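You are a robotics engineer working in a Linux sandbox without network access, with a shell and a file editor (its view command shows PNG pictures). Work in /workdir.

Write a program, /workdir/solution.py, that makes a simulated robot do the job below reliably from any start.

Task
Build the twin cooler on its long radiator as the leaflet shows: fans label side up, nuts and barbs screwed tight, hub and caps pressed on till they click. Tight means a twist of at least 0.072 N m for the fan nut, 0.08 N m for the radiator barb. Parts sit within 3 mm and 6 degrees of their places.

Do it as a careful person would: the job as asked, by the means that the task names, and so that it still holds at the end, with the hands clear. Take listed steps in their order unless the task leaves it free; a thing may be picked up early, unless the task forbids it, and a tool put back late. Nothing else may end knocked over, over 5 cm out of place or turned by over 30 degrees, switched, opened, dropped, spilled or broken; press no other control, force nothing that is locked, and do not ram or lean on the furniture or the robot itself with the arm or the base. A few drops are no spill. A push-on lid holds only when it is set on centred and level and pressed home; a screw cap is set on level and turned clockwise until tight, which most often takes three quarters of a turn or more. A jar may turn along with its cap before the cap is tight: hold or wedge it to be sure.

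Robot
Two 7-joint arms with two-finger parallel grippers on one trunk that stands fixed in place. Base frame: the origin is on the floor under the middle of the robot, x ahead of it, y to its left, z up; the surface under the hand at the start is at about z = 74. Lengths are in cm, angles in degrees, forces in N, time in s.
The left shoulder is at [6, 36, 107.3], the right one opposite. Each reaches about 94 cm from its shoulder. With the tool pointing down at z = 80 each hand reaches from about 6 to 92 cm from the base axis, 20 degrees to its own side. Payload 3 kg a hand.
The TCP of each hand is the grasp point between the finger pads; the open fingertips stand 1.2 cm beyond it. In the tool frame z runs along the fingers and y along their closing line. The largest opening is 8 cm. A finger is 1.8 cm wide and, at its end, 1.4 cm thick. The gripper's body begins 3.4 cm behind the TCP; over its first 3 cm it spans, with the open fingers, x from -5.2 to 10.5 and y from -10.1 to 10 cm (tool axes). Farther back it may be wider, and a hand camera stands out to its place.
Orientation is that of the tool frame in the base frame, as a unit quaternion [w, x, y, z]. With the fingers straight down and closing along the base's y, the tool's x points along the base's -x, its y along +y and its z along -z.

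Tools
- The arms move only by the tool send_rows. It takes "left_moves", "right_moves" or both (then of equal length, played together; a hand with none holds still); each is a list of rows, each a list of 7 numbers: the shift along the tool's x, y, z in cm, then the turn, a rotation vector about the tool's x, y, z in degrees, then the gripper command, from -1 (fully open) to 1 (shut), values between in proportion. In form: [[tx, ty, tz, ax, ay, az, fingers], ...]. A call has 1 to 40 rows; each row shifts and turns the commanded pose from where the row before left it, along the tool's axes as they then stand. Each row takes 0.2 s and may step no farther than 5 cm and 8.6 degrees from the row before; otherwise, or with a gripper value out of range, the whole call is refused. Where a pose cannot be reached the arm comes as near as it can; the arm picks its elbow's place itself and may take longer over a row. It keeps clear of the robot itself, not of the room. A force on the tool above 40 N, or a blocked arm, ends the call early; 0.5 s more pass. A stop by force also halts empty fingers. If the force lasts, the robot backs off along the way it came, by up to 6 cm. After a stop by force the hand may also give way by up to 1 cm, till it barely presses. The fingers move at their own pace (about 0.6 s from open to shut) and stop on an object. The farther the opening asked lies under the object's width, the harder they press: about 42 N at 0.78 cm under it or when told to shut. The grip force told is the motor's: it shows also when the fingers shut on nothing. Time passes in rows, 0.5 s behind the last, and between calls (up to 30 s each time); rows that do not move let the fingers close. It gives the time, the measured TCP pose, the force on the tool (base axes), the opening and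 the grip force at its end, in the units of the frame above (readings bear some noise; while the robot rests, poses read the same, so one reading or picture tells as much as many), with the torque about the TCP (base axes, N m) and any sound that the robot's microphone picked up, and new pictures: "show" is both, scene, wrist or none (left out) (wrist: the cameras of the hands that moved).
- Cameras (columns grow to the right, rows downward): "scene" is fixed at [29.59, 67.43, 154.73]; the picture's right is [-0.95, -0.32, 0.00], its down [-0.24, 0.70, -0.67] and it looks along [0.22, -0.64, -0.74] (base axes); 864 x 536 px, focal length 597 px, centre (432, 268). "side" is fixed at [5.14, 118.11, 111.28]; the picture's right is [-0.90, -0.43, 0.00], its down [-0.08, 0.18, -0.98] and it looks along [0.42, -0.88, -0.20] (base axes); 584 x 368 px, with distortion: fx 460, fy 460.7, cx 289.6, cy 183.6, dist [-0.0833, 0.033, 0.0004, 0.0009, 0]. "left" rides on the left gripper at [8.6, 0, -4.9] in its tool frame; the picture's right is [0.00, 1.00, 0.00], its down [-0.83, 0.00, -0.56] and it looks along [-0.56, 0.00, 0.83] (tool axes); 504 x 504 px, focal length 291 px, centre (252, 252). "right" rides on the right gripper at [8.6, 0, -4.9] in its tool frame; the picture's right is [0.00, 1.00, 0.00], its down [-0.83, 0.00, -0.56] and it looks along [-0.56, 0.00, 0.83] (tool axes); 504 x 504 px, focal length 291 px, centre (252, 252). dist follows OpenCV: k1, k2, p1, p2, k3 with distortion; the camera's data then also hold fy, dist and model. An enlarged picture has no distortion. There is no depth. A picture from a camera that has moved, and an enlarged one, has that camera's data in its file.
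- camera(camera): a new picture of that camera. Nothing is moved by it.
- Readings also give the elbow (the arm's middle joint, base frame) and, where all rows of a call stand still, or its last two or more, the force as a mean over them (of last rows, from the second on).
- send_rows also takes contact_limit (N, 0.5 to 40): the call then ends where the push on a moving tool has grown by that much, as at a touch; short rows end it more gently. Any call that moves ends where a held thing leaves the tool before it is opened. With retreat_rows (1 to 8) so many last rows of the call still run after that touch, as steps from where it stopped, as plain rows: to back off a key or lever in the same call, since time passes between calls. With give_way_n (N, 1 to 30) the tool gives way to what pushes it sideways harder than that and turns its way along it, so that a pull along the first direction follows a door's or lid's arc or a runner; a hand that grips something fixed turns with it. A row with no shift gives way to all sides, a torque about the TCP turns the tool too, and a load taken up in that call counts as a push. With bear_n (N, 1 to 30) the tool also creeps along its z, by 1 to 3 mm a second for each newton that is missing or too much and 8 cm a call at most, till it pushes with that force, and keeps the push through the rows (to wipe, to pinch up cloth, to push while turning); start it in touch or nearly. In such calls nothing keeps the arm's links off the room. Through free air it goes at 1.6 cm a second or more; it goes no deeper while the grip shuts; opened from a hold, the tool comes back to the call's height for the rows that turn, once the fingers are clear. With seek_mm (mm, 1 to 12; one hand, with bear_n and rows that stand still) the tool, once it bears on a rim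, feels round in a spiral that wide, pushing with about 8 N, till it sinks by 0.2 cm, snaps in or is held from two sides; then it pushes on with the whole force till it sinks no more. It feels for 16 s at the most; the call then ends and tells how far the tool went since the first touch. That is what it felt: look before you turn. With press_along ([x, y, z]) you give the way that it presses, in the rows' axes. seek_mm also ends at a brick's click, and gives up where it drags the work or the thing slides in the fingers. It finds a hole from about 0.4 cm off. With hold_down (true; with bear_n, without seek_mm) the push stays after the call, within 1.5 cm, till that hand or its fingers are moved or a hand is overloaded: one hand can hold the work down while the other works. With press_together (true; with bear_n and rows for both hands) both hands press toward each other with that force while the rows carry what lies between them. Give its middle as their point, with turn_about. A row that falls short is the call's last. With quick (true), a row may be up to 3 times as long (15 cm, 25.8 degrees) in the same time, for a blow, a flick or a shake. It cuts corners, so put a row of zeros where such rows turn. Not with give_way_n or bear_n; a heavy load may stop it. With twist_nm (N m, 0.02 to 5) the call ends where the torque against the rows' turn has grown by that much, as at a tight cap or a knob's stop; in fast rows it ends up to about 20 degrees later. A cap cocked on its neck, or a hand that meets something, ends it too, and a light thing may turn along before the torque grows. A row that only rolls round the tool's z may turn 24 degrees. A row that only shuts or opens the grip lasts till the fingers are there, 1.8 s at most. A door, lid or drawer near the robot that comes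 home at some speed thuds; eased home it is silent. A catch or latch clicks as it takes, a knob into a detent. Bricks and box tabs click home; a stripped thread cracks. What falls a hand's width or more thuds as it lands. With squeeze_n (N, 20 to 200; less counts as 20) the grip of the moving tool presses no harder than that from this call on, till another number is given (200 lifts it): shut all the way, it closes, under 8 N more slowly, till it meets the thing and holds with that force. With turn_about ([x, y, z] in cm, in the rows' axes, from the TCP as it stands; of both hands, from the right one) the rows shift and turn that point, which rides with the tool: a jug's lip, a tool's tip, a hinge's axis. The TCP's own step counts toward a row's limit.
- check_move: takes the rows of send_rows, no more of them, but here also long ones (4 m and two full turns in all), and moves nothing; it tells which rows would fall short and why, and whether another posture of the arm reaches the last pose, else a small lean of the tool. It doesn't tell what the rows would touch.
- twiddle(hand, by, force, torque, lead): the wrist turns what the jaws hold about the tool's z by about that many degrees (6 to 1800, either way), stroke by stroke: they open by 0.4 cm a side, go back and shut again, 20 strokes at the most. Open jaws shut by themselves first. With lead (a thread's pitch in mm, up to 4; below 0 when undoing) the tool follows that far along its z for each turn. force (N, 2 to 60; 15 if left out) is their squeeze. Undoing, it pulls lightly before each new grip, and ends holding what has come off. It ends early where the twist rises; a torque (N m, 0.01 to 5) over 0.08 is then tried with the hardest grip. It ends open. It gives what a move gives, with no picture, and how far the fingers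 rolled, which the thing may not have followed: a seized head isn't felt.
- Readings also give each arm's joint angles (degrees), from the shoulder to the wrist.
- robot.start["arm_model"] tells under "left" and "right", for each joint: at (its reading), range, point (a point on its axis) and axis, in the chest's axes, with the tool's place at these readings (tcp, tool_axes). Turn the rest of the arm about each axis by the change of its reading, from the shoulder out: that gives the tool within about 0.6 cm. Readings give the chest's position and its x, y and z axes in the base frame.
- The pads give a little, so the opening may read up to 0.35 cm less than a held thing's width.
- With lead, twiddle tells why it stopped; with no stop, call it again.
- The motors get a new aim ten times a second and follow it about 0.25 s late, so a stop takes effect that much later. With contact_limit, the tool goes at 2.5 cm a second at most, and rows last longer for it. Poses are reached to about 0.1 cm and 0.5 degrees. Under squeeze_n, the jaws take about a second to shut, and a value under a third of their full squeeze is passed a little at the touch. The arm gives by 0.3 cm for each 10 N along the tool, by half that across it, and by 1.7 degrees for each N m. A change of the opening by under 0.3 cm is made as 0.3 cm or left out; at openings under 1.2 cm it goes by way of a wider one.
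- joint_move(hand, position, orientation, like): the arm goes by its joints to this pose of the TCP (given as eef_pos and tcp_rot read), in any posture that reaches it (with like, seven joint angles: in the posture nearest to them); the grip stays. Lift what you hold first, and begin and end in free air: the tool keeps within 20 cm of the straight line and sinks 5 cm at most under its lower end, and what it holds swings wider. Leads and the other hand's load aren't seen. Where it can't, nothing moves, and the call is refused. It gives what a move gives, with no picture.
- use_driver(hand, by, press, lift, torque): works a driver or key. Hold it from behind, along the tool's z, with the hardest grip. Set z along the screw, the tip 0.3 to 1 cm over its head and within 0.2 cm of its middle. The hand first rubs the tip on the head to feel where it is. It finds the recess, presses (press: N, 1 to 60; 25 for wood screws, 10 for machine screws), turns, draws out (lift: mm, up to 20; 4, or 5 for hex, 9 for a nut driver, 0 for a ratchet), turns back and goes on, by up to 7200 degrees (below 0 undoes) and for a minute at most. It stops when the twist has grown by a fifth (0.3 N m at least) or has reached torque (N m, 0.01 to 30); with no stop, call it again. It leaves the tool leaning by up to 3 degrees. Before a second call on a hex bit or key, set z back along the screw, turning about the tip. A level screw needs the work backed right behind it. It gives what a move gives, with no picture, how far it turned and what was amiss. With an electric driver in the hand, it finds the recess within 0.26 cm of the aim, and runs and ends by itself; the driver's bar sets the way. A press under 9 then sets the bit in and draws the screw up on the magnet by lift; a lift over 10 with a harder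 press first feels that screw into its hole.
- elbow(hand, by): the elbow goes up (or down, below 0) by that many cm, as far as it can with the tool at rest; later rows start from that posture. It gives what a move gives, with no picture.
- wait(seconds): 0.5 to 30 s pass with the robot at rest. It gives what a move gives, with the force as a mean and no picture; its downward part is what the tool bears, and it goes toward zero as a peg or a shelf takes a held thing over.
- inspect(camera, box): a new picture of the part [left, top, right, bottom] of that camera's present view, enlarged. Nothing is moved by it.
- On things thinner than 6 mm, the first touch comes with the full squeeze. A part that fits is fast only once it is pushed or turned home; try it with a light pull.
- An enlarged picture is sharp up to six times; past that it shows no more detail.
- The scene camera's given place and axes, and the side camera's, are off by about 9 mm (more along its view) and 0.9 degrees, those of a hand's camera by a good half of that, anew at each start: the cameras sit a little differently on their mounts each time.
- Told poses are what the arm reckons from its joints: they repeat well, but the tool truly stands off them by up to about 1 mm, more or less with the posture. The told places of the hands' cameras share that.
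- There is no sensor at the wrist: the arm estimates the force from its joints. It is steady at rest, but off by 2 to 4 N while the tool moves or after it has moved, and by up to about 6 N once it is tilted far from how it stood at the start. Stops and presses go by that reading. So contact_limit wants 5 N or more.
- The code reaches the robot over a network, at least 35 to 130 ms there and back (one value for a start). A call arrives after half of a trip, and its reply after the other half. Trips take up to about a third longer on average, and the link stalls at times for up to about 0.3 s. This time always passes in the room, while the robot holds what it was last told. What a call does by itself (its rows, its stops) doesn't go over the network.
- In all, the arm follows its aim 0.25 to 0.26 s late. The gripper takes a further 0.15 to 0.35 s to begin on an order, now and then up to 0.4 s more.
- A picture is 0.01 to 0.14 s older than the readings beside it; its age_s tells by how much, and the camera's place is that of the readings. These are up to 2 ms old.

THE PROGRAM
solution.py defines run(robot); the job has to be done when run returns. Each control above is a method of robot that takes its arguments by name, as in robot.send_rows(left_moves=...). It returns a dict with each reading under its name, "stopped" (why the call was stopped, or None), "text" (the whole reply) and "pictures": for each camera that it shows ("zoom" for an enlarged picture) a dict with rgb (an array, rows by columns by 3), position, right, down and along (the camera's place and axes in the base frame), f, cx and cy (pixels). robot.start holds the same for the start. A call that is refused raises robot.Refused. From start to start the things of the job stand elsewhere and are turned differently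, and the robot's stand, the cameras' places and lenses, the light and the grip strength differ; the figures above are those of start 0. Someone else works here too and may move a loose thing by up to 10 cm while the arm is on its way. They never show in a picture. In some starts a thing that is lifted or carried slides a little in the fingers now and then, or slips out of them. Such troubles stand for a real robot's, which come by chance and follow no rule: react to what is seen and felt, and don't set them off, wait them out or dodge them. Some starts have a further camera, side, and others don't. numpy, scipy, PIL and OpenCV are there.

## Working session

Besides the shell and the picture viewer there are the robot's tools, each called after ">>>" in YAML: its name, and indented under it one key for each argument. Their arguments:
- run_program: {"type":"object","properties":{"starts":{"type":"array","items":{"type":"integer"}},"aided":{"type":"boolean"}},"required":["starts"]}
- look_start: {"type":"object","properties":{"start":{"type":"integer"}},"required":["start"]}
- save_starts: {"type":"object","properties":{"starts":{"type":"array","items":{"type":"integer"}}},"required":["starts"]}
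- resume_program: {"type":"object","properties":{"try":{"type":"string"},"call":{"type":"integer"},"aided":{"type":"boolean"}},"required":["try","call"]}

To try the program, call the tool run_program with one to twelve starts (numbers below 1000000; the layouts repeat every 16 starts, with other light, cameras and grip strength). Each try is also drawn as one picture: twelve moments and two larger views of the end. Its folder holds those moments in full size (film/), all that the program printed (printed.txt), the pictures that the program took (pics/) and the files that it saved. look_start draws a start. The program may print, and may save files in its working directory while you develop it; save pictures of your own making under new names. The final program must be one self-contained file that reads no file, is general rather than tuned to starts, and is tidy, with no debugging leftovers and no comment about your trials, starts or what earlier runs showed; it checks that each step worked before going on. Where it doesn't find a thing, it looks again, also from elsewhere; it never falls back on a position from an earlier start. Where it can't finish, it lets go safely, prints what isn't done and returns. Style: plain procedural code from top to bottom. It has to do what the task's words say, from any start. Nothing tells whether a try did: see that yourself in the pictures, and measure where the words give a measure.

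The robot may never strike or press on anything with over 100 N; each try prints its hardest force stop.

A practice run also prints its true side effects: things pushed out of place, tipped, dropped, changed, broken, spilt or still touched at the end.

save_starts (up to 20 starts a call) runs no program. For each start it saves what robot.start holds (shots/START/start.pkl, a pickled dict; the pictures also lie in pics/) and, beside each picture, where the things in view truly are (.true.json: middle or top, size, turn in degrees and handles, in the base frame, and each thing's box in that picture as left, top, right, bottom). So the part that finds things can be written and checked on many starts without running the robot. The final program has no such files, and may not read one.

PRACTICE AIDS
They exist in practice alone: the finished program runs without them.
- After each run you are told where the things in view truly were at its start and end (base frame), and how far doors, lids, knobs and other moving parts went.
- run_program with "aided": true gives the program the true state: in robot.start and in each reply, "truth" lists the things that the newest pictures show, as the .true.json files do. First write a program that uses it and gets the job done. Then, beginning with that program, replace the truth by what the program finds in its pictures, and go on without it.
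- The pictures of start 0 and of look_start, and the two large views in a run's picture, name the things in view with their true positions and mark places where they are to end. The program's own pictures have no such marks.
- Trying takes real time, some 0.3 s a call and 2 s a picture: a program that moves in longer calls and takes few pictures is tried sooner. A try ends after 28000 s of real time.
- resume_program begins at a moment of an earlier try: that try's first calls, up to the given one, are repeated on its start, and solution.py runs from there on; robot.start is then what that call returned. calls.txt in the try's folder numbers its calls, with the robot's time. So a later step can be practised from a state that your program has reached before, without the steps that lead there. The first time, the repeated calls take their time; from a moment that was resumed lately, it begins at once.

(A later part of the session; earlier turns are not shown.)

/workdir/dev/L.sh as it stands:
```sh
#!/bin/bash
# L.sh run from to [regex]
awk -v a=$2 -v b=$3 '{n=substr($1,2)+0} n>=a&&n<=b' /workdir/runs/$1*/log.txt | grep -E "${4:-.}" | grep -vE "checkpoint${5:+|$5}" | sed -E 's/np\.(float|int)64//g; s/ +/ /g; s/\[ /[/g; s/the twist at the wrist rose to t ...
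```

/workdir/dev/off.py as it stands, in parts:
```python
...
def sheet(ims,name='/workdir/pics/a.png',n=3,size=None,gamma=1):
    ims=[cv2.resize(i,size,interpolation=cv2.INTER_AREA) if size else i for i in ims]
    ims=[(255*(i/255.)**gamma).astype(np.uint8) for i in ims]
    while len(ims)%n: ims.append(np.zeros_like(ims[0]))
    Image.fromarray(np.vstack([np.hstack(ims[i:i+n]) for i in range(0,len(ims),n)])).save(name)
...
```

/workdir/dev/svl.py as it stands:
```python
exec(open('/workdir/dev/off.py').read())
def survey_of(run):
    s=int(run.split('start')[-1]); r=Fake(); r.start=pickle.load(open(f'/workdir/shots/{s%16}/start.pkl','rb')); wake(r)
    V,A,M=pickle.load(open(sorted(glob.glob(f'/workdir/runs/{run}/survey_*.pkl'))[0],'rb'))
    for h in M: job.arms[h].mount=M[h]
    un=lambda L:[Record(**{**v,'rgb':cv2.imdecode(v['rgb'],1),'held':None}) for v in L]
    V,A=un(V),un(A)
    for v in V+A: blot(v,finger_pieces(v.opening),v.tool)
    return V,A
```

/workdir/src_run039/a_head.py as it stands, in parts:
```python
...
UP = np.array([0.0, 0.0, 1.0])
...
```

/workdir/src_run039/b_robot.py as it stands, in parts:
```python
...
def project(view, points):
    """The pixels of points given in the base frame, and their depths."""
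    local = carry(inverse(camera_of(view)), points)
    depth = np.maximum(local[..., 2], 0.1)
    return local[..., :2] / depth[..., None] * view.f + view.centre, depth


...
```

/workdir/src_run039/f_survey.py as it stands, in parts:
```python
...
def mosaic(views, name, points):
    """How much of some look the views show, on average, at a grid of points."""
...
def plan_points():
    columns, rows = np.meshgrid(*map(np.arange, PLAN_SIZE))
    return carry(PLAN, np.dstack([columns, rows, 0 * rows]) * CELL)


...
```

>>> run_program:
  starts: [208,209,210,211,212,214,215,216,219,221,222,223]

```text
start 208: the program ran to its end; ended at 2736 s after 1508 calls; force stops 0; side effects: none; picture: runs/039_start208/film.png
truly, at the start (base frame, cm): long radiator middle [65.5, -8.8, 77.7], turned 85.0 degrees; fan shroud middle [44.3, 0.3, 74.5], turned -93.0 degrees; radiator fan middle [60.9, 17.5, 75.2], turned -116.0 degrees; finger guard middle [42.8, 14.5, 74.7], turned -90.0 degrees; fan shroud middle [44.7, -13.7, 74.5], turned -91.0 degrees; radiator fan middle [60.3, -33.3, 75.2], turned -90.0 degrees; finger guard middle [45.0, -31.8, 74.7], turned -85.0 degrees; radiator barb middle [76.8, -45.9, 75.0], turned -64.0 degrees; radiator barb middle [40.3, -49.4, 75.0], turned 165.0 degrees; fan hub middle [76.2, 35.1, 74.8], turned 88.0 degrees; fan nut middle [37.5, 24.7, 74.8], turned -51.0 degrees; fan nut middle [36.0, 34.3, 74.8], turned -175.0 degrees; fan nut middle [53.4, 33.7, 74.8], turned 62.0 degrees; fan nut middle [35.0, 2.4, 74.8], turned 173.0 degrees; stud cap middle [41.6, -41.0, 74.6], turned 123.0 degrees; stud cap middle [47.0, -50.3, 74.6], turned -30.0 degrees
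truly, at the end (base frame, cm): long radiator middle [65.6, -8.9, 77.7], turned 85.0 degrees; fan shroud middle [65.0, -15.6, 77.5], turned -95.0 degrees; radiator fan middle [66.1, -3.6, 79.2], turned 85.0 degrees; finger guard middle [65.0, -15.5, 81.2], turned 175.0 degrees; fan shroud middle [66.1, -3.5, 77.5], turned -95.0 degrees; radiator fan middle [65.1, -15.5, 79.2], turned -5.0 degrees; finger guard middle [66.1, -3.6, 81.2], turned -5.0 degrees; radiator barb middle [69.4, 4.6, 78.7], turned 60.0 degrees; radiator barb middle [64.2, 5.0, 78.7], turned 10.0 degrees; fan hub middle [64.3, -23.0, 78.0], turned -95.0 degrees; fan nut middle [71.8, 1.2, 81.5], turned 167.0 degrees; fan nut middle [61.3, 2.1, 81.5], turned 77.0 degrees; fan nut middle [59.3, -20.3, 81.5], turned -76.0 degrees; fan nut middle [69.8, -21.2, 81.5], turned -148.0 degrees; stud cap middle [60.3, -9.8, 81.5], turned -127.0 degrees; stud cap middle [70.8, -9.3, 81.5], turned 126.0 degrees

start 209: the program ran to its end; ended at 2843 s after 1557 calls; force stops 0; side effects: none; picture: runs/039_start209/film.png
truly, at the start (base frame, cm): long radiator middle [65.4, -13.6, 77.7], turned -91.0 degrees; fan shroud middle [45.1, -7.0, 74.5], turned 93.0 degrees; radiator fan middle [66.2, 12.1, 75.2], turned -90.0 degrees; finger guard middle [50.0, 9.3, 74.7], turned -91.0 degrees; fan shroud middle [50.7, -21.5, 74.5], turned -83.0 degrees; radiator fan middle [64.9, -38.7, 75.2], turned -94.0 degrees; finger guard middle [49.8, -36.8, 74.7], turned -95.0 degrees; radiator barb middle [63.2, -58.0, 75.0], turned -82.0 degrees; radiator barb middle [54.0, -58.2, 75.0], turned -35.0 degrees; fan hub middle [88.1, 19.2, 74.8], turned 16.0 degrees; fan nut middle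 [65.0, 29.5, 74.8], turned -113.0 degrees; fan nut middle [41.3, 18.9, 74.8], turned -179.0 degrees; fan nut middle [47.7, 28.4, 74.8], turned -170.0 degrees; fan nut middle [75.3, 14.2, 74.8], turned 104.0 degrees; stud cap middle [39.9, -30.6, 74.6], turned 180.0 degrees; stud cap middle [54.8, -53.2, 74.6], turned 169.0 degrees
truly, at the end (base frame, cm): long radiator middle [65.4, -13.6, 77.7], turned -91.0 degrees; fan shroud middle [65.5, -7.0, 77.5], turned -1.0 degrees; radiator fan middle [65.5, -7.0, 79.2], turned -1.0 degrees; finger guard middle [65.5, -7.1, 81.2], turned -91.0 degrees; fan shroud middle [65.3, -19.0, 77.5], turned 89.0 degrees; radiator fan middle [65.3, -19.0, 79.2], turned -91.0 degrees; finger guard middle [65.3, -19.0, 81.2], turned -91.0 degrees; radiator barb middle [67.7, -27.5, 78.7], turned -42.0 degrees; radiator barb middle [62.5, -27.4, 78.7], turned -39.0 degrees; fan hub middle [65.6, 0.5, 78.0], turned 89.0 degrees; fan nut middle [70.8, -1.9, 81.5], turned -98.0 degrees; fan nut middle [59.9, -24.2, 81.5], turned -180.0 degrees; fan nut middle [70.4, -24.4, 81.5], turned -31.0 degrees; fan nut middle [60.3, -1.7, 81.5], turned -121.0 degrees; stud cap middle [70.6, -12.4, 81.5], turned -148.0 degrees; stud cap middle [70.6, -13.9, 81.5], turned -56.0 degrees

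start 210: the program ran to its end; ended at 2719 s after 1416 calls; force stops 0; side effects: none; picture: runs/039_start210/film.png
truly, at the start (base frame, cm): long radiator middle [49.5, -3.5, 77.7], turned -90.0 degrees; fan shroud middle [33.5, 2.7, 74.5], turned -119.0 degrees; radiator fan middle [52.1, 20.9, 75.2], turned 25.0 degrees; finger guard middle [34.7, 22.2, 74.7], turned -92.0 degrees; fan shroud middle [34.2, -23.7, 74.5], turned -90.0 degrees; radiator fan middle [67.7, -41.2, 75.2], turned 175.0 degrees; finger guard middle [49.0, -26.7, 74.7], turned -180.0 degrees; radiator barb middle [39.8, -34.8, 75.0], turned 170.0 degrees; radiator barb middle [53.9, -49.4, 75.0], turned -168.0 degrees; fan hub middle [50.1, 32.8, 75.2], turned -30.0 degrees; fan nut middle [43.6, 33.9, 75.2], turned 150.0 degrees; fan nut middle [28.9, 35.5, 74.8], turned 46.0 degrees; fan nut middle [63.0, 28.7, 74.8], turned 133.0 degrees; fan nut middle [68.3, 21.3, 74.8], turned -163.0 degrees; stud cap middle [34.7, -35.4, 74.6], turned 68.0 degrees; stud cap middle [60.0, -29.6, 74.6], turned -177.0 degrees
truly, at the end (base frame, cm): long radiator middle [49.1, -3.7, 77.7], turned -90.0 degrees; fan shroud middle [49.2, 2.9, 77.5], turned 180.0 degrees; radiator fan middle [49.2, 2.9, 79.2], turned 0.0 degrees; finger guard middle [49.1, -9.2, 81.2], turned -90.0 degrees; fan shroud middle [49.1, -9.2, 77.5], turned 180.0 degrees; radiator fan middle [49.1, -9.2, 79.2], turned 180.0 degrees; finger guard middle [49.2, 2.8, 81.2], turned 90.0 degrees; radiator barb middle [46.5, -17.5, 78.7], turned 161.0 degrees; radiator barb middle [51.7, -17.6, 78.7], turned -43.0 degrees; fan hub middle [49.2, 10.4, 78.0], turned 90.0 degrees; fan nut middle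 [43.9, -14.4, 81.5], turned 178.0 degrees; fan nut middle [54.4, -14.4, 81.5], turned -100.0 degrees; fan nut middle [43.9, 8.1, 81.5], turned -133.0 degrees; fan nut middle [54.4, 8.1, 81.5], turned 49.0 degrees; stud cap middle [43.9, -2.4, 81.5], turned -6.0 degrees; stud cap middle [54.4, -2.4, 81.5], turned 111.0 degrees

start 211: the program ran to its end; ended at 2562 s after 1357 calls; force stops 3, the hardest at 40 N; side effects: none; picture: runs/039_start211/film.png
truly, at the start (base frame, cm): long radiator middle [54.4, -2.8, 77.7], turned -97.0 degrees; fan shroud middle [37.5, 3.2, 74.5], turned -93.0 degrees; radiator fan middle [55.3, 22.0, 75.2], turned -95.0 degrees; finger guard middle [36.5, 21.3, 74.7], turned -63.0 degrees; fan shroud middle [36.9, -11.1, 74.5], turned -87.0 degrees; radiator fan middle [56.4, -26.8, 75.2], turned -179.0 degrees; finger guard middle [37.1, -28.0, 74.7], turned 32.0 degrees; radiator barb middle [55.6, -47.4, 75.0], turned 6.0 degrees; radiator barb middle [68.2, -43.4, 75.0], turned 85.0 degrees; fan hub middle [47.9, 39.0, 74.8], turned 98.0 degrees; fan nut middle [70.6, 18.4, 74.8], turned -6.0 degrees; fan nut middle [70.1, 25.6, 74.8], turned -179.0 degrees; fan nut middle [59.1, 32.9, 75.2], turned -83.0 degrees; fan nut middle [55.2, 39.4, 74.8], turned -138.0 degrees; stud cap middle [39.6, -39.4, 75.0], turned 12.0 degrees; stud cap middle [39.6, -46.7, 74.6], turned 33.0 degrees
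truly, at the end (base frame, cm): long radiator middle [54.6, -3.3, 77.7], turned -99.0 degrees; fan shroud middle [55.7, 3.2, 77.5], turned -99.0 degrees; radiator fan middle [55.6, 3.2, 79.2], turned -9.0 degrees; finger guard middle [55.6, 3.3, 81.2], turned 81.0 degrees; fan shroud middle [53.7, -8.7, 77.5], turned -9.0 degrees; radiator fan middle [53.7, -8.7, 79.2], turned 171.0 degrees; finger guard middle [53.7, -8.6, 81.2], turned -99.0 degrees; radiator barb middle [55.0, -17.3, 78.7], turned -127.0 degrees; radiator barb middle [49.9, -16.5, 78.7], turned 62.0 degrees; fan hub middle [56.8, 10.6, 78.0], turned 81.0 degrees; fan nut middle [51.2, 9.2, 81.5], turned 163.0 degrees; fan nut middle [58.1, -14.6, 81.5], turned -73.0 degrees; fan nut middle [61.6, 7.6, 81.5], turned 61.0 degrees; fan nut middle [47.7, -13.0, 81.5], turned -67.0 degrees; stud cap middle [49.6, -1.2, 81.5], turned -43.0 degrees; stud cap middle [59.7, -4.3, 81.5], turned -78.0 degrees

start 212: the program ran to its end; ended at 2767 s after 1457 calls; force stops 0; side effects: none; picture: runs/039_start212/film.png
truly, at the start (base frame, cm): long radiator middle [64.9, -8.5, 77.7], turned -90.0 degrees; fan shroud middle [49.4, -2.0, 74.5], turned -82.0 degrees; radiator fan middle [63.8, 17.8, 75.2], turned -84.0 degrees; finger guard middle [47.7, 15.0, 74.7], turned -3.0 degrees; fan shroud middle [51.3, -16.6, 74.5], turned -90.0 degrees; radiator fan middle [72.4, -33.7, 75.2], turned -178.0 degrees; finger guard middle [56.6, -33.2, 74.7], turned -81.0 degrees; radiator barb middle [88.5, -42.5, 75.0], turned 132.0 degrees; radiator barb middle [82.1, -41.1, 75.0], turned 162.0 degrees; fan hub middle [67.7, 33.2, 74.8], turned -85.0 degrees; fan nut middle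 [58.4, 32.8, 74.8], turned 14.0 degrees; fan nut middle [53.0, 23.8, 74.8], turned 9.0 degrees; fan nut middle [75.7, 29.0, 74.8], turned -1.0 degrees; fan nut middle [75.9, 8.2, 74.8], turned -151.0 degrees; stud cap middle [66.0, -49.4, 74.6], turned -65.0 degrees; stud cap middle [75.3, -17.8, 74.6], turned 109.0 degrees
truly, at the end (base frame, cm): long radiator middle [64.8, -8.1, 77.7], turned -90.0 degrees; fan shroud middle [64.9, -1.5, 77.5], turned -90.0 degrees; radiator fan middle [64.9, -1.5, 79.2], turned -1.0 degrees; finger guard middle [64.9, -1.4, 81.2], turned 90.0 degrees; fan shroud middle [64.8, -13.5, 77.5], turned 90.0 degrees; radiator fan middle [64.7, -13.5, 79.2], turned 180.0 degrees; finger guard middle [64.8, -13.4, 81.2], turned -90.0 degrees; radiator barb middle [67.3, -21.9, 78.7], turned 114.0 degrees; radiator barb middle [62.1, -21.8, 78.7], turned -13.0 degrees; fan hub middle [64.9, 6.0, 78.0], turned -90.0 degrees; fan nut middle [59.5, -18.7, 81.5], turned 146.0 degrees; fan nut middle [70.0, -18.7, 81.5], turned 70.0 degrees; fan nut middle [70.2, 3.8, 81.5], turned -72.0 degrees; fan nut middle [59.7, 3.8, 81.5], turned -40.0 degrees; stud cap middle [59.6, -6.7, 81.5], turned 48.0 degrees; stud cap middle [59.6, -8.2, 81.5], turned -160.0 degrees

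start 214: the program ran to its end; ended at 2865 s after 1526 calls; force stops 0; side effects: none; picture: runs/039_start214/film.png
truly, at the start (base frame, cm): long radiator middle [52.0, -4.5, 77.7], turned -90.0 degrees; fan shroud middle [37.2, 4.0, 74.5], turned -93.0 degrees; radiator fan middle [51.3, 19.5, 75.2], turned -90.0 degrees; finger guard middle [32.0, 19.2, 74.7], turned -3.0 degrees; fan shroud middle [33.5, -12.6, 74.5], turned -132.0 degrees; radiator fan middle [48.1, -29.0, 75.2], turned -89.0 degrees; finger guard middle [32.3, -29.5, 74.7], turned -180.0 degrees; radiator barb middle [68.7, -36.3, 75.0], turned -11.0 degrees; radiator barb middle [62.4, -26.8, 75.0], turned 117.0 degrees; fan hub middle [62.2, 14.1, 74.8], turned -171.0 degrees; fan nut middle [29.3, 35.9, 74.8], turned -99.0 degrees; fan nut middle [33.9, 29.6, 74.8], turned 174.0 degrees; fan nut middle [44.3, 42.7, 74.8], turned -57.0 degrees; fan nut middle [51.3, 38.9, 74.8], turned 59.0 degrees; stud cap middle [59.3, -48.4, 74.6], turned 81.0 degrees; stud cap middle [37.0, -48.0, 74.6], turned 13.0 degrees
truly, at the end (base frame, cm): long radiator middle [51.6, -4.7, 77.7], turned -91.0 degrees; fan shroud middle [51.7, 1.9, 77.5], turned -91.0 degrees; radiator fan middle [51.7, 1.9, 79.2], turned -91.0 degrees; finger guard middle [51.7, 1.9, 81.2], turned -1.0 degrees; fan shroud middle [51.6, -10.1, 77.5], turned 89.0 degrees; radiator fan middle [51.6, -10.1, 79.2], turned -91.0 degrees; finger guard middle [51.6, -10.1, 81.2], turned -91.0 degrees; radiator barb middle [54.1, -18.6, 78.7], turned 137.0 degrees; radiator barb middle [48.9, -18.5, 78.7], turned 148.0 degrees; fan hub middle [51.8, 9.3, 78.0], turned -90.0 degrees; fan nut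 middle [56.8, -15.5, 81.5], turned -101.0 degrees; fan nut middle [57.0, 7.0, 81.5], turned 147.0 degrees; fan nut middle [46.3, -15.3, 81.5], turned -17.0 degrees; fan nut middle [46.5, 7.2, 81.5], turned 175.0 degrees; stud cap middle [46.4, -4.8, 81.5], turned 113.0 degrees; stud cap middle [56.9, -5.0, 81.5], turned 115.0 degrees

start 215: the program ran to its end; ended at 2904 s after 1617 calls; force stops 1, the hardest at 40 N; side effects: none; picture: runs/039_start215/film.png
truly, at the start (base frame, cm): long radiator middle [65.6, -20.6, 77.7], turned -90.0 degrees; fan shroud middle [48.3, -11.3, 74.5], turned -92.0 degrees; radiator fan middle [69.7, 3.3, 75.2], turned 171.0 degrees; finger guard middle [47.2, 4.0, 74.7], turned -6.0 degrees; fan shroud middle [47.6, -25.5, 74.5], turned -90.0 degrees; radiator fan middle [88.7, -56.0, 75.2], turned 109.0 degrees; finger guard middle [50.4, -45.1, 74.7], turned -113.0 degrees; radiator barb middle [48.7, -63.7, 75.0], turned -127.0 degrees; radiator barb middle [43.6, -58.9, 75.0], turned 159.0 degrees; fan hub middle [89.2, 15.7, 74.8], turned -172.0 degrees; fan nut middle [57.6, 18.8, 75.2], turned 82.0 degrees; fan nut middle [77.1, 24.2, 74.8], turned 152.0 degrees; fan nut middle [77.4, 13.0, 74.8], turned -121.0 degrees; fan nut middle [50.8, 23.4, 74.8], turned -134.0 degrees; stud cap middle [53.9, -60.1, 74.6], turned -15.0 degrees; stud cap middle [77.2, -31.1, 74.6], turned -159.0 degrees
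truly, at the end (base frame, cm): long radiator middle [65.4, -21.2, 77.7], turned -92.0 degrees; fan shroud middle [65.6, -14.6, 77.5], turned -2.0 degrees; radiator fan middle [65.6, -14.6, 79.2], turned 88.0 degrees; finger guard middle [65.6, -14.7, 81.2], turned -92.0 degrees; fan shroud middle [65.2, -26.6, 77.5], turned -92.0 degrees; radiator fan middle [65.2, -26.6, 79.2], turned 88.0 degrees; finger guard middle [65.2, -26.6, 81.2], turned 178.0 degrees; radiator barb middle [67.5, -35.1, 78.7], turned -14.0 degrees; radiator barb middle [62.3, -34.9, 78.7], turned -167.0 degrees; fan hub middle [65.9, -7.1, 78.0], turned -92.0 degrees; fan nut middle [71.0, -9.6, 81.5], turned -12.0 degrees; fan nut middle [70.2, -32.1, 81.5], turned -62.0 degrees; fan nut middle [60.5, -9.2, 81.5], turned -62.0 degrees; fan nut middle [59.7, -31.7, 81.5], turned 2.0 degrees; stud cap middle [60.1, -21.2, 81.5], turned 71.0 degrees; stud cap middle [60.2, -19.7, 81.5], turned 90.0 degrees

start 216: the program ran to its end; ended at 2743 s after 1453 calls; force stops 0; side effects: none; picture: runs/039_start216/film.png
truly, at the start (base frame, cm): long radiator middle [54.5, -18.5, 77.7], turned -90.0 degrees; fan shroud middle [37.9, -10.0, 74.5], turned 74.0 degrees; radiator fan middle [58.1, 5.2, 75.2], turned 88.0 degrees; finger guard middle [37.4, 7.3, 74.7], turned -97.0 degrees; fan shroud middle [39.1, -26.7, 74.5], turned -96.0 degrees; radiator fan middle [57.8, -42.8, 75.2], turned -21.0 degrees; finger guard middle [41.2, -43.0, 74.7], turned -94.0 degrees; radiator barb middle [31.8, -59.1, 75.0], turned -29.0 degrees; radiator barb middle [52.9, -61.4, 75.0], turned 154.0 degrees; fan hub middle [63.8, 21.5, 75.0], turned 90.0 degrees; fan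 nut middle [70.8, 13.9, 74.8], turned -19.0 degrees; fan nut middle [52.9, 16.9, 75.2], turned -152.0 degrees; fan nut middle [33.9, 15.9, 74.8], turned -80.0 degrees; fan nut middle [55.5, 24.0, 74.8], turned -50.0 degrees; stud cap middle [51.9, -51.6, 74.6], turned 39.0 degrees; stud cap middle [43.0, -62.7, 74.6], turned -46.0 degrees
truly, at the end (base frame, cm): long radiator middle [54.6, -18.7, 77.7], turned -90.0 degrees; fan shroud middle [54.6, -12.0, 77.5], turned 0.0 degrees; radiator fan middle [54.6, -12.1, 79.2], turned 90.0 degrees; finger guard middle [54.6, -12.1, 81.2], turned -180.0 degrees; fan shroud middle [54.6, -24.1, 77.5], turned 180.0 degrees; radiator fan middle [54.6, -24.0, 79.2], turned 0.0 degrees; finger guard middle [54.6, -24.0, 81.2], turned -90.0 degrees; radiator barb middle [52.0, -32.5, 78.7], turned -74.0 degrees; radiator barb middle [57.2, -32.5, 78.7], turned 36.0 degrees; fan hub middle [54.6, -4.6, 78.0], turned 90.0 degrees; fan nut middle [49.4, -6.8, 81.5], turned 106.0 degrees; fan nut middle [59.9, -6.8, 81.5], turned -36.0 degrees; fan nut middle [59.8, -29.3, 81.5], turned -82.0 degrees; fan nut middle [49.3, -29.3, 81.5], turned -36.0 degrees; stud cap middle [49.3, -18.8, 81.5], turned 161.0 degrees; stud cap middle [59.8, -18.8, 81.5], turned 106.0 degrees

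start 219: the program ran to its end; ended at 2466 s after 1385 calls; force stops 0; side effects: none; picture: runs/039_start219/film.png
truly, at the start (base frame, cm): long radiator middle [64.6, -2.5, 77.7], turned -93.0 degrees; fan shroud middle [48.8, 6.2, 74.5], turned 5.0 degrees; radiator fan middle [64.1, 21.7, 75.2], turned -84.0 degrees; finger guard middle [48.3, 21.5, 74.7], turned -79.0 degrees; fan shroud middle [49.8, -11.6, 74.5], turned -86.0 degrees; radiator fan middle [67.1, -27.7, 75.2], turned -86.0 degrees; finger guard middle [50.8, -28.3, 74.7], turned 159.0 degrees; radiator barb middle [56.6, -40.3, 75.4], turned -147.0 degrees; radiator barb middle [81.3, -40.7, 75.0], turned 28.0 degrees; fan hub middle [77.0, 13.3, 74.8], turned 3.0 degrees; fan nut middle [44.1, 32.1, 74.8], turned 93.0 degrees; fan nut middle [74.3, 20.3, 74.8], turned -179.0 degrees; fan nut middle [72.8, 38.3, 74.8], turned 15.0 degrees; fan nut middle [75.6, 27.5, 74.8], turned -150.0 degrees; stud cap middle [60.7, -50.0, 74.6], turned -58.0 degrees; stud cap middle [52.2, -40.6, 75.0], turned 94.0 degrees
truly, at the end (base frame, cm): long radiator middle [64.5, -2.6, 77.7], turned -92.0 degrees; fan shroud middle [64.7, 4.0, 77.5], turned 88.0 degrees; radiator fan middle [64.7, 4.0, 79.2], turned -92.0 degrees; finger guard middle [64.8, 4.0, 81.2], turned 178.0 degrees; fan shroud middle [64.3, -8.0, 77.5], turned 88.0 degrees; radiator fan middle [64.3, -8.0, 79.2], turned 178.0 degrees; finger guard middle [64.3, -7.9, 81.2], turned 178.0 degrees; radiator barb middle [66.6, -16.5, 78.7], turned -132.0 degrees; radiator barb middle [61.4, -16.3, 78.7], turned -26.0 degrees; fan hub middle [65.0, 11.5, 78.0], turned 88.0 degrees; fan nut middle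 [69.4, -13.4, 81.5], turned -59.0 degrees; fan nut middle [59.7, 9.5, 81.5], turned -166.0 degrees; fan nut middle [58.9, -13.0, 81.5], turned -53.0 degrees; fan nut middle [70.2, 9.1, 81.5], turned -147.0 degrees; stud cap middle [69.7, -2.9, 81.5], turned 40.0 degrees; stud cap middle [69.8, -1.4, 81.5], turned 179.0 degrees

start 221: the program ran to its end; ended at 2651 s after 1357 calls; force stops 0; side effects: none; picture: runs/039_start221/film.png
truly, at the start (base frame, cm): long radiator middle [63.7, -2.8, 77.7], turned -94.0 degrees; fan shroud middle [45.8, 3.7, 74.5], turned -89.0 degrees; radiator fan middle [67.2, 21.5, 75.2], turned -176.0 degrees; finger guard middle [45.1, 20.4, 74.7], turned 123.0 degrees; fan shroud middle [45.6, -12.4, 74.5], turned -96.0 degrees; radiator fan middle [60.6, -28.3, 75.2], turned -92.0 degrees; finger guard middle [42.7, -28.4, 74.7], turned 164.0 degrees; radiator barb middle [80.2, -40.2, 75.0], turned -2.0 degrees; radiator barb middle [57.4, -42.9, 75.0], turned -13.0 degrees; fan hub middle [54.9, 36.8, 75.0], turned 90.0 degrees; fan nut middle [58.0, 26.0, 74.8], turned -101.0 degrees; fan nut middle [38.9, 36.1, 74.8], turned 115.0 degrees; fan nut middle [80.1, 34.2, 74.8], turned -34.0 degrees; fan nut middle [79.0, 30.2, 74.8], turned -21.0 degrees; stud cap middle [79.8, -28.4, 74.6], turned -73.0 degrees; stud cap middle [90.2, -25.1, 74.6], turned 108.0 degrees
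truly, at the end (base frame, cm): long radiator middle [64.0, -1.6, 77.7], turned -98.0 degrees; fan shroud middle [65.0, 4.9, 77.5], turned 172.0 degrees; radiator fan middle [64.9, 4.8, 79.2], turned -98.0 degrees; finger guard middle [65.0, 4.9, 81.2], turned 172.0 degrees; fan shroud middle [63.2, -7.0, 77.5], turned -9.0 degrees; radiator fan middle [63.2, -7.0, 79.2], turned -98.0 degrees; finger guard middle [63.2, -7.0, 81.2], turned -98.0 degrees; radiator barb middle [59.4, -14.9, 78.7], turned 49.0 degrees; radiator barb middle [64.5, -15.7, 78.7], turned -149.0 degrees; fan hub middle [66.0, 12.3, 78.0], turned -99.0 degrees; fan nut middle [60.5, 10.9, 81.5], turned 83.0 degrees; fan nut middle [57.2, -11.4, 81.5], turned -137.0 degrees; fan nut middle [67.6, -12.9, 81.5], turned -96.0 degrees; fan nut middle [70.9, 9.3, 81.5], turned 29.0 degrees; stud cap middle [69.4, -1.1, 81.5], turned 69.0 degrees; stud cap middle [69.1, -2.5, 81.5], turned -21.0 degrees

start 222: the program ran to its end; ended at 871 s after 411 calls; force stops 0; side effects: none; picture: runs/039_start222/film.png
truly, at the start (base frame, cm): long radiator middle [63.2, -12.0, 77.7], turned -100.0 degrees; fan shroud middle [45.0, -4.1, 74.5], turned -96.0 degrees; radiator fan middle [64.3, 13.3, 75.2], turned -89.0 degrees; finger guard middle [46.2, 10.7, 74.7], turned -88.0 degrees; fan shroud middle [42.0, -20.0, 74.5], turned -88.0 degrees; radiator fan middle [60.2, -39.3, 75.2], turned -98.0 degrees; finger guard middle [43.8, -37.2, 74.7], turned -83.0 degrees; radiator barb middle [60.6, -56.7, 75.0], turned 165.0 degrees; radiator barb middle [41.8, -56.1, 75.0], turned -18.0 degrees; fan hub middle [80.6, 18.8, 74.8], turned -173.0 degrees; fan nut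 middle [53.5, 24.5, 75.2], turned 44.0 degrees; fan nut middle [73.4, 24.9, 74.8], turned -18.0 degrees; fan nut middle [73.6, 15.3, 74.8], turned -107.0 degrees; fan nut middle [36.9, 10.7, 74.8], turned 68.0 degrees; stud cap middle [73.9, -47.6, 74.6], turned 137.0 degrees; stud cap middle [51.5, -53.4, 74.6], turned 0.0 degrees
truly, at the end (base frame, cm): long radiator middle [63.3, -12.1, 77.7], turned -102.0 degrees; fan shroud middle [45.0, -4.1, 74.5], turned -96.0 degrees; radiator fan middle [64.3, 13.3, 75.2], turned -89.0 degrees; finger guard middle [46.3, 11.1, 74.7], turned -87.0 degrees; fan shroud middle [42.0, -20.0, 74.5], turned -88.0 degrees; radiator fan middle [60.2, -39.3, 75.2], turned -98.0 degrees; finger guard middle [43.8, -37.2, 74.7], turned -83.0 degrees; radiator barb middle [58.0, -25.1, 78.7], turned 163.0 degrees; radiator barb middle [46.1, 8.5, 75.5], turned 59.0 degrees; fan hub middle [80.6, 18.8, 74.8], turned -173.0 degrees; fan nut middle [53.5, 24.5, 75.2], turned 44.0 degrees; fan nut middle [73.4, 24.9, 74.8], turned -18.0 degrees; fan nut middle [73.6, 15.3, 74.8], turned -107.0 degrees; fan nut middle [36.9, 10.7, 74.8], turned 68.0 degrees; stud cap middle [73.9, -47.6, 74.6], turned 137.0 degrees; stud cap middle [51.5, -53.4, 74.6], turned 0.0 degrees
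Not done: 1 of 2 of the barbs not fitted.
Not done: 1 of 1 of the hubs not fitted.
Not done: 2 of 2 of the shrouds not fitted.
Not done: 2 of 2 of the fans not fitted.
Not done: 2 of 2 of the guards not fitted.
Not done: 4 of 4 of the nuts not fitted.
Not done: 4 of 4 of the caps not fitted.

start 223: the program ran to its end; ended at 2775 s after 1511 calls; force stops 2, the hardest at 40 N; side effects: none; picture: runs/039_start223/film.png
truly, at the start (base frame, cm): long radiator middle [54.2, -4.4, 77.7], turned -85.0 degrees; fan shroud middle [33.5, 4.5, 74.5], turned -93.0 degrees; radiator fan middle [49.5, 22.7, 75.2], turned 153.0 degrees; finger guard middle [32.0, 20.4, 74.7], turned -60.0 degrees; fan shroud middle [36.1, -11.3, 74.5], turned 176.0 degrees; radiator fan middle [61.7, -30.8, 75.2], turned -21.0 degrees; finger guard middle [37.1, -26.7, 74.7], turned -98.0 degrees; radiator barb middle [26.7, -38.6, 75.0], turned 142.0 degrees; radiator barb middle [72.8, -40.0, 75.0], turned 21.0 degrees; fan hub middle [64.8, 30.1, 74.8], turned -88.0 degrees; fan nut middle [34.5, 36.8, 74.8], turned -154.0 degrees; fan nut middle [62.1, 17.4, 74.8], turned 45.0 degrees; fan nut middle [60.8, 21.7, 74.8], turned -30.0 degrees; fan nut middle [28.4, 36.7, 74.8], turned -105.0 degrees; stud cap middle [38.8, -36.7, 74.6], turned 114.0 degrees; stud cap middle [34.4, -45.7, 74.6], turned 57.0 degrees
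truly, at the end (base frame, cm): long radiator middle [54.3, -5.0, 77.7], turned -85.0 degrees; fan shroud middle [54.7, -10.4, 77.5], turned 5.0 degrees; radiator fan middle [54.7, -10.5, 79.2], turned 95.0 degrees; finger guard middle [54.7, -10.4, 81.2], turned -85.0 degrees; fan shroud middle [53.8, 1.6, 77.5], turned 95.0 degrees; radiator fan middle [53.7, 1.6, 79.2], turned 4.0 degrees; finger guard middle [53.8, 1.6, 81.2], turned -85.0 degrees; radiator barb middle [52.8, -19.0, 78.7], turned 34.0 degrees; radiator barb middle [58.0, -18.6, 78.7], turned 155.0 degrees; fan hub middle [53.2, 9.0, 78.0], turned -86.0 degrees; fan nut middle [49.9, -16.1, 81.5], turned 146.0 degrees; fan nut middle [48.1, 6.4, 81.5], turned -127.0 degrees; fan nut middle [58.6, 7.2, 81.5], turned -32.0 degrees; fan nut middle [60.3, -15.2, 81.5], turned 88.0 degrees; stud cap middle [48.9, -4.1, 81.5], turned 38.0 degrees; stud cap middle [49.0, -5.6, 81.5], turned -33.0 degrees
```

```bash
cd /workdir; W=190 dev/L.sh 039_start222 140 420 . "cand|twiddle|grip |ends|ELBOW" | head -90; for s in 208 209 210 211 212 214 215 216 219 221 223; do echo "== $s"; grep -a -E "SETBACK|HARD" runs/039_start$s/log.txt | cut -c1-130; done
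```

```text
[165] start off right [-43.50 6.82 41.6 -1.24 -30.94 4.12 21.44] [11.80 18.87 -0. 131.14 -0.05 29.87 -162.64]
[166] start off right [-45.30 6.87 43.9 -1.22 -28.14 3.96 19.54] [11.80 16.62 -0. 131.22 -0.05 32.03 -162.64]
[178] study barb 0.48 0.18 [40.36 -55.69 74.89] 90.03
[178] study barb 0.48 0.18 [40.36 -55.69 74.89] 90.03
[178] plan barb [('right', 0)] right ('right', 'shift', (2), (10.03))
[185] hover shift [41.78 -55.94 75.51 72.16 30. 0. ] 0.74 [-0.01 0.02 0.01 0.07 -0.01 -6.02]
[188] shut 2.79 2.85 [0.05 -0.03 0.00]
[198] set [46.10 8.19 75.66 60. 30.2 0.94] True [2.5, -0.1, 2.6] 90.00
[209] study barb 0.37 0.25 [44.88 8.82 75.09] 89.97
[209] study barb 0.37 0.25 [44.88 8.82 75.09] 89.97
[209] plan barb [('right', 0)] right ('right', 'turn', (1), (3.66))
[213] hover turn [46.29 7.99 75.61 149.51 -31. 0. ] 0.25 [0.1 -0.02 -0.00 -0.26 0.10 12.75]
[215] SETBACK the fingers did not get down beside the barb
[226] study barb 0.32 0.21 [44.9 8.93 74.94] 89.98
[226] study barb 0.32 0.21 [44.9 8.93 74.94] 89.98
[226] plan barb [('right', 0)] left ('left', 'turn', (1), (4.01))
[230] hover turn [46.30 8.10 75.51 -210.61 -31. 0. ] 0.28 [-0.02 0.00 -0.05 -2.06 -0.46 -3.06]
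[232] SETBACK the fingers did not get down beside the barb
[243] study barb 0.39 0.28 [44.92 8.82 75.10] 90.00
[243] study barb 0.39 0.28 [44.92 8.82 75.10] 90.00
[243] plan barb [('right', 0)] right ('right', 'turn', (1), (4.21))
[248] hover turn [46.39 7.98 75.6 -29.54 41. 0. ] 0.54 [-0.04 -0.04 -0.06 0.01 -0.09 -23.69 ]
[250] SETBACK the fingers did not get down beside the barb
[261] study barb 0.32 0.21 [44.84 8.99 75.01] 89.99
[261] study barb 0.32 0.21 [44.84 8.99 75.01] 89.99
[261] plan barb [('right', 0)] left ('left', 'turn', (1), (4.46))
[266] hover turn [46.29 8.13 75.50 -30.53 41. 0. ] 0.51 [-0.10 -0.05 0.04 -0.42 0.21 0.38]
[268] SETBACK the fingers did not get down beside the barb
[279] study barb 0.37 0.27 [44.82 8.92 75.08] 90.01
[279] study barb 0.37 0.27 [44.82 8.92 75.08] 90.01
[279] plan barb [('right', 0)] right ('right', 'turn', (1), (6.65))
[283] hover turn [46.25 8.12 75.60 150.76 -31. 0. ] 0.25 [0.12 0.04 -0.04 0.96 0.68 -15.25 ]
[285] SETBACK the fingers did not get down beside the barb
[296] study barb 0.33 0.22 [44.83 9.02 74.98] 89.97
[296] study barb 0.33 0.22 [44.83 9.02 74.98] 89.97
[296] plan barb [('right', 0)] left ('left', 'turn', (1), (7.01))
[300] hover turn [46.24 8.19 75.51 -210.67 -31. 0. ] 0.27 [-0.05 0.01 -0.08 -0.61 -0.79 -11.56]
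[302] SETBACK the fingers did not get down beside the barb
[313] study barb 0.39 0.27 [44.86 9.00 75.10] 90.01
[313] study barb 0.39 0.27 [44.86 9.00 75.10] 90.01
[313] plan barb [('right', 0)] right ('right', 'turn', (1), (7.21))
[318] hover turn [46.33 8.16 75.60 -29.81 41. 0. ] 0.56 [0.00 -0.10 -0.05 -0.59 -0.68 3.92 ]
[320] SETBACK the fingers did not get down beside the barb
[331] study barb 0.33 0.21 [44.82 9.09 74.99] 89.98
[331] study barb 0.33 0.21 [44.82 9.09 74.99] 89.98
[331] plan barb [('right', 0)] left ('left', 'turn', (1), (7.46))
[336] hover turn [46.27 8.23 75.49 -30.65 41. 0. ] 0.51 [-0.06 -0.11 0.04 -1.28 -0.64 -9.31]
[338] SETBACK the fingers did not get down beside the barb
[349] study barb 0.37 0.28 [44.88 9.00 75.07] 89.99
[349] study barb 0.37 0.28 [44.88 9.00 75.07] 89.99
[349] plan barb [('right', 0)] right ('right', 'shift', (2), (7.67))
[354] hover shift [45.75 8.51 75.39 -29.13 0. 0. ] 0.37 [0.00 -0.04 0.02 -0.64 -0.57 0.13]
[356] SETBACK the fingers did not get down beside the barb
[366] study barb 0.36 0.28 [46.61 8.05 75.01] 90.02
[366] study barb 0.36 0.28 [46.61 8.05 75.01] 90.02
[366] plan barb [('right', 0)] right ('right', 'shift', (2), (7.67))
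[371] hover shift [45.72 8.52 75.33 151.97 0. 0. ] 0.33 [-0.01 0.05 -0.01 0.82 -0.79 2.92]
[373] SETBACK the fingers did not get down beside the barb
[384] study barb 0.40 0.27 [44.93 9.06 75.11 ] 89.98
[384] study barb 0.40 0.27 [44.93 9.06 75.11 ] 89.98
[384] plan barb [('right', 0)] right ('right', 'shift', (2), (8.03))
[389] hover shift [45.89 8.52 75.57 -29.22 15. 0. ] 0.38 [0.03 0.02 0.04 -0.39 -0.49 -11.61]
[391] SETBACK the fingers did not get down beside the barb
[401] study barb 0.37 0.28 [46.68 8.05 75.03] 90.00
[401] study barb 0.37 0.28 [46.68 8.05 75.03] 90.00
[401] plan barb [('right', 0)] right ('right', 'shift', (2), (8.03))
[405] hover shift [45.89 8.49 75.49 150.92 -15. 0. ] 0.38 [0.02 -0.02 0.02 -0.28 0.42 -2.12]
[407] SETBACK the fingers did not get down beside the barb
== 208
[149] SETBACK the barb slipped out
[624] SETBACK the fan is not where it was
== 209
[83] SETBACK the barb slipped out
[99] SETBACK the barb is not where it was
[122] SETBACK the barb is not where it was
[141] SETBACK the barb is not where it was
[559] SETBACK the shroud slipped out
[584] SETBACK the shroud slipped out
== 210
[925] SETBACK the nut is not where it was
== 211
[175] HARD twiddle stopped: the force on the tool passed its limit at 40 N (the readings are from after the stop); the commanded p
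[531] HARD send_rows stopped in row 1 (right hand): the force on the tool passed its limit at 40 N (the readings are from after th
[713] HARD send_rows stopped in row 1 (right hand): the force on the tool passed its limit at 40 N (the readings are from after th
== 212
[203] SETBACK the barb slipped out
[227] SETBACK the barb is not where it was
[963] SETBACK the nut is not where it was
== 214
== 215
[684] HARD send_rows stopped in row 1 (right hand): the force on the tool passed its limit at 40 N (the readings are from after th
[987] SETBACK the nut is not fast in its place
[1001] SETBACK the nut is not where it was
[1012] SETBACK the nut is not on its seat
[1020] SETBACK the nut is on a seat already
== 216
== 219
[614] SETBACK the guard is not where it was
== 221
[319] SETBACK the hub is not where it was
[634] SETBACK the guard is not where it was
[759] SETBACK the nut is not fast in its place
[947] SETBACK the nut is not fast in its place
== 223
[70] HARD send_rows stopped in row 1 (right hand): the force on the tool passed its limit at 40 N (the readings are from after the
[1435] HARD send_rows stopped in row 1 (right hand): the force on the tool passed its limit at 40 N (the readings are from after t
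```

```bash
cd /workdir; W=150 dev/L.sh 039_start222 0 70 "cand (guard|shroud|fan)|mount|strip|leaflet|radiator fits"; python3 - <<'E'
exec(open('/workdir/dev/svl.py').read())
V,A=survey_of('039_start222')
P=plan_points()+1.3*UP
b=mosaic(V,'dark',P)
tot=0;w=1e-3
for v in V:
    px=project(v,P)[0].astype(np.float32); tot=tot+cv2.remap(v.rgb.astype(np.float32)*v.free[...,None],px,None,1); w=w+cv2.remap(v.free,px,None,1)
sheet([(tot/w[...,None]).astype(np.uint8)[100:650,:330],np.dstack([b*255]*3).astype(np.uint8)[100:650,:330]],n=2)
E
grep -a -h "cand guard" runs/03[0789]_*/log.txt | sed 's/\[ */[/g; s/ *\]/]/g' | awk '{print $(NF-2),$(NF-1)}' | sort -k2 -n | awk '{printf "%.2f/%.2f ", $1,$2}' | tr ' ' '\n' | awk -F/ '$2>0.1' | head -70 | tr '\n' ' '
```

```text
[12] mount left 0.84 [0.21 -0.66 -0.35 -0.09 0.14 -0.26] [0.01 0.05 -0.00]
[39] mount right 0.87 [-0.47 -0.05 0.18 -0.29 0.07 0.20] [-0.02 -0.03 0.02]
[54] radiator fits [0.54 0.68 0.43 0.68 0.43 0.68 0.43 0.68 0.43 0.69 0.45 0.68 0.35 0.34 0.29 0.31 0.48 0.46 0.48 0.36 0.31 0.27 0.27 0.46 0.33 0.33 
[54] leaflet 0.24 [74.94 -15.42 73.83 0. 0. -3. ] [75.56 -13.33 73.83 -0.01 -0.00 -3.11]
[54] strip 0.67 [55.49 -50.09 73.96 0.15 0.04 0.01]
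[54] strip 0.68 [55.68 23.14 73.90 -0.09 -0.25 0.01]
[54] cand fan [60.2 -39.4] 0.99 0.71 0.03
[54] cand fan [64.4 13.4] 0.83 0.41 0.02
[54] cand shroud [42.2 -20.4] 0.60 0.49 0.04
[54] cand shroud [45.2 -3.6] 0.44 0.35 0.09
[54] cand shroud [46.4 -56.6] 0.20 0.16 0.03
[54] cand shroud [74.6 -41. ] 0.18 0.07 0.00
[54] cand shroud [74. 18.6] 0.17 0.08 0.00
[54] cand guard [43.8 -37.4] 0.83 0.51 0.01
[54] cand guard [73.4 15. ] 0.53 0.07 0.00
[54] cand guard [37.2 10.6] 0.52 0.04 0.00
[54] cand guard [73.6 25. ] 0.49 0.03 0.00
[54] cand guard [53.8 24.6] 0.46 0.03 0.00
0.23/0.11 0.44/0.12 0.14/0.12 0.12/0.12 0.17/0.13 0.46/0.14 0.80/0.25 0.78/0.27 0.70/0.31 0.78/0.31 0.89/0.33 0.73/0.34 0.88/0.34 0.91/0.34 0.86/0.34 0.85/0.34 0.89/0.35 0.86/0.35 0.86/0.35 0.83/0.36 0.72/0.37 0.81/0.37 0.82/0.37 0.81/0.37 0.83/0.38 0.85/0.38 0.71/0.38 0.91/0.38 0.85/0.38 0.71/0.38 0.88/0.38 0.83/0.38 0.71/0.39 0.82/0.39 0.72/0.39 0.82/0.40 0.86/0.40 0.86/0.40 0.86/0.40 0.88/0.40 0.75/0.40 0.86/0.40 0.89/0.41 0.85/0.41 0.91/0.41 0.85/0.41 0.86/0.41 0.81/0.41 0.71/0.41 0.81/0.42 0.59/0.42 0.83/0.42 0.84/0.42 0.83/0.42 0.90/0.42 0.79/0.42 0.87/0.42 0.72/0.43 0.81/0.43 0.90/0.43 0.78/0.43 0.81/0.43 0.89/0.43 0.46/0.44 0.87/0.44 0.83/0.45 0.76/0.45 0.81/0.46 0.78/0.46 0.80/0.46 
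```

View /workdir/pics/a.png

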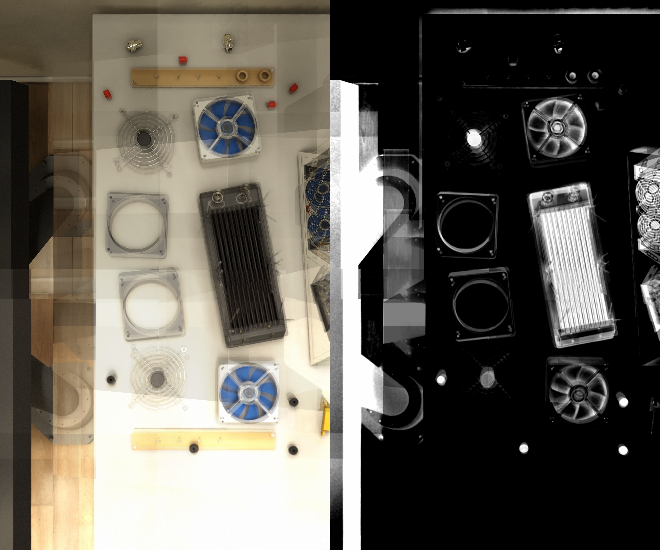

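```bash
cd /workdir; W=170 dev/L.sh 039_start215 945 1040 "twiddle|set on|sought|SETBACK|NOT ARR|study|shut" | tail -32; echo; W=170 dev/L.sh 039_start221 735 800 "twiddle|set on|sought|SETBACK|NOT ARR|study|shut" | head -40
```

```text
[955] study nut 0.54 0.14 [50.84 23.31 73.88] 0.12
[955] study nut 0.54 0.14 [50.84 23.31 73.88] 0.12
[963] shut 1.68 1.8 [0.00 0.02 0.00]
[983] set on nut 0.66 False [0.3, 1.9, 2.5]
[984] sought 0.38 [0.16 -0.24 0.38 -1.21 -0.46 -0.31] ['the right tool went since the first touch: [0.13, -0.2, -0.04]', 'stops so far: 1, the hardest at 40 N']
[985] twiddle 5.66 None 2 [-0.81 0.04 -0.05 -119.88 -0.62 0.36] 2.64
[987] SETBACK the nut is not fast in its place
[995] study nut 0.46 0.20 [59.88 -31.75 80.60] 0.03
[995] study nut 0.46 0.20 [59.88 -31.75 80.60] 0.03
[1001] SETBACK the nut is not where it was
[1009] study nut 0.44 0.16 [59.74 -31.48 82.71] 176.26
[1009] study nut 0.44 0.16 [59.74 -31.48 82.71] 176.26
[1012] SETBACK the nut is not on its seat
[1017] study nut 0.61 0.15 [59.80 -31.60 81.00] 0.69
[1017] study nut 0.61 0.15 [59.80 -31.60 81.00] 0.69
[1020] SETBACK the nut is on a seat already
[1027] study nut 0.47 0.19 [59.80 -31.58 80.61 ] 0.06
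[1027] study nut 0.47 0.19 [59.80 -31.58 80.61 ] 0.06
[1036] shut 1.62 1.8 [-0.01 -0.02 -0.00]
[1039] twiddle 1.50 None 2 [-0.09 0.00 -0.06 -150.01 -0.00 0.47] 2.64

[735] twiddle 4.33 None 2 [-0.02 -0.01 0.40 -150.47 -0.07 0.08] 2.81
[737] twiddle 3.91 None 2 [-0.02 -0.00 0.24 -149.99 0.08 0.07] 2.84
[739] twiddle 3.5 None 2 [-0.01 -0.06 0.14 -149.90 -0.16 0.00] 2.81
[741] twiddle 3.08 None 2 [-0.02 -0.08 0.33 -149.82 0.31 -0.18 ] 2.81
[743] twiddle 2.66 None 2 [-0.04 -0.00 0.22 -149.99 -0.40 -0.05] 2.64
[745] twiddle 2.25 None 2 [-0.18 -0.11 0.16 -150.23 0.01 0.16] 2.84
[747] twiddle 1.83 None 2 [-0.11 -0.24 0.20 -149.66 0.08 0.07] 2.81
[749] twiddle 1.41 None 2 [-0.06 -0.19 0.19 -149.99 0.16 -0.00] 2.71
[751] twiddle 1.0 None 2 [-0.15 -0.22 0.05 -150.4 0.01 0.16] 2.74
[753] twiddle 0.58 None 2 [-0.12 -0.17 0.05 -149.66 -0.00 -0.16] 2.84
[755] twiddle 0.16 None 2 [-0.17 -0.20 0.03 -150.15 -0.16 0.00] 2.84
[757] twiddle 0.16 the jaws are shut, and hold nothing 0 [-0.00 -0.09 0.05 0.08 -0.10 0.20] 0.0
[759] SETBACK the nut is not fast in its place
[768] study nut 0.48 0.12 [60.54 10.42 80.80] 0.05
[768] study nut 0.48 0.12 [60.54 10.42 80.80] 0.05
[777] shut 1.72 1.8 [0.01 0.00 0.03]
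[780] twiddle 0.40 None 2 [-0.02 0.07 -0.02 -149.81 0.17 -0.18] 2.81
[782] twiddle 0.23 TQ 3 [0.01 0.05 -0.00 -85.39 -0.11 -0.02] 2.71
[784] twiddle 0.22 TQ 2 [0.00 0.04 0.01 -1.28 0.18 -0.13] 2.61
[796] study nut 0.64 0.18 [79.03 30.32 73.95] 0.03
[796] study nut 0.64 0.18 [79.03 30.32 73.95] 0.03
```

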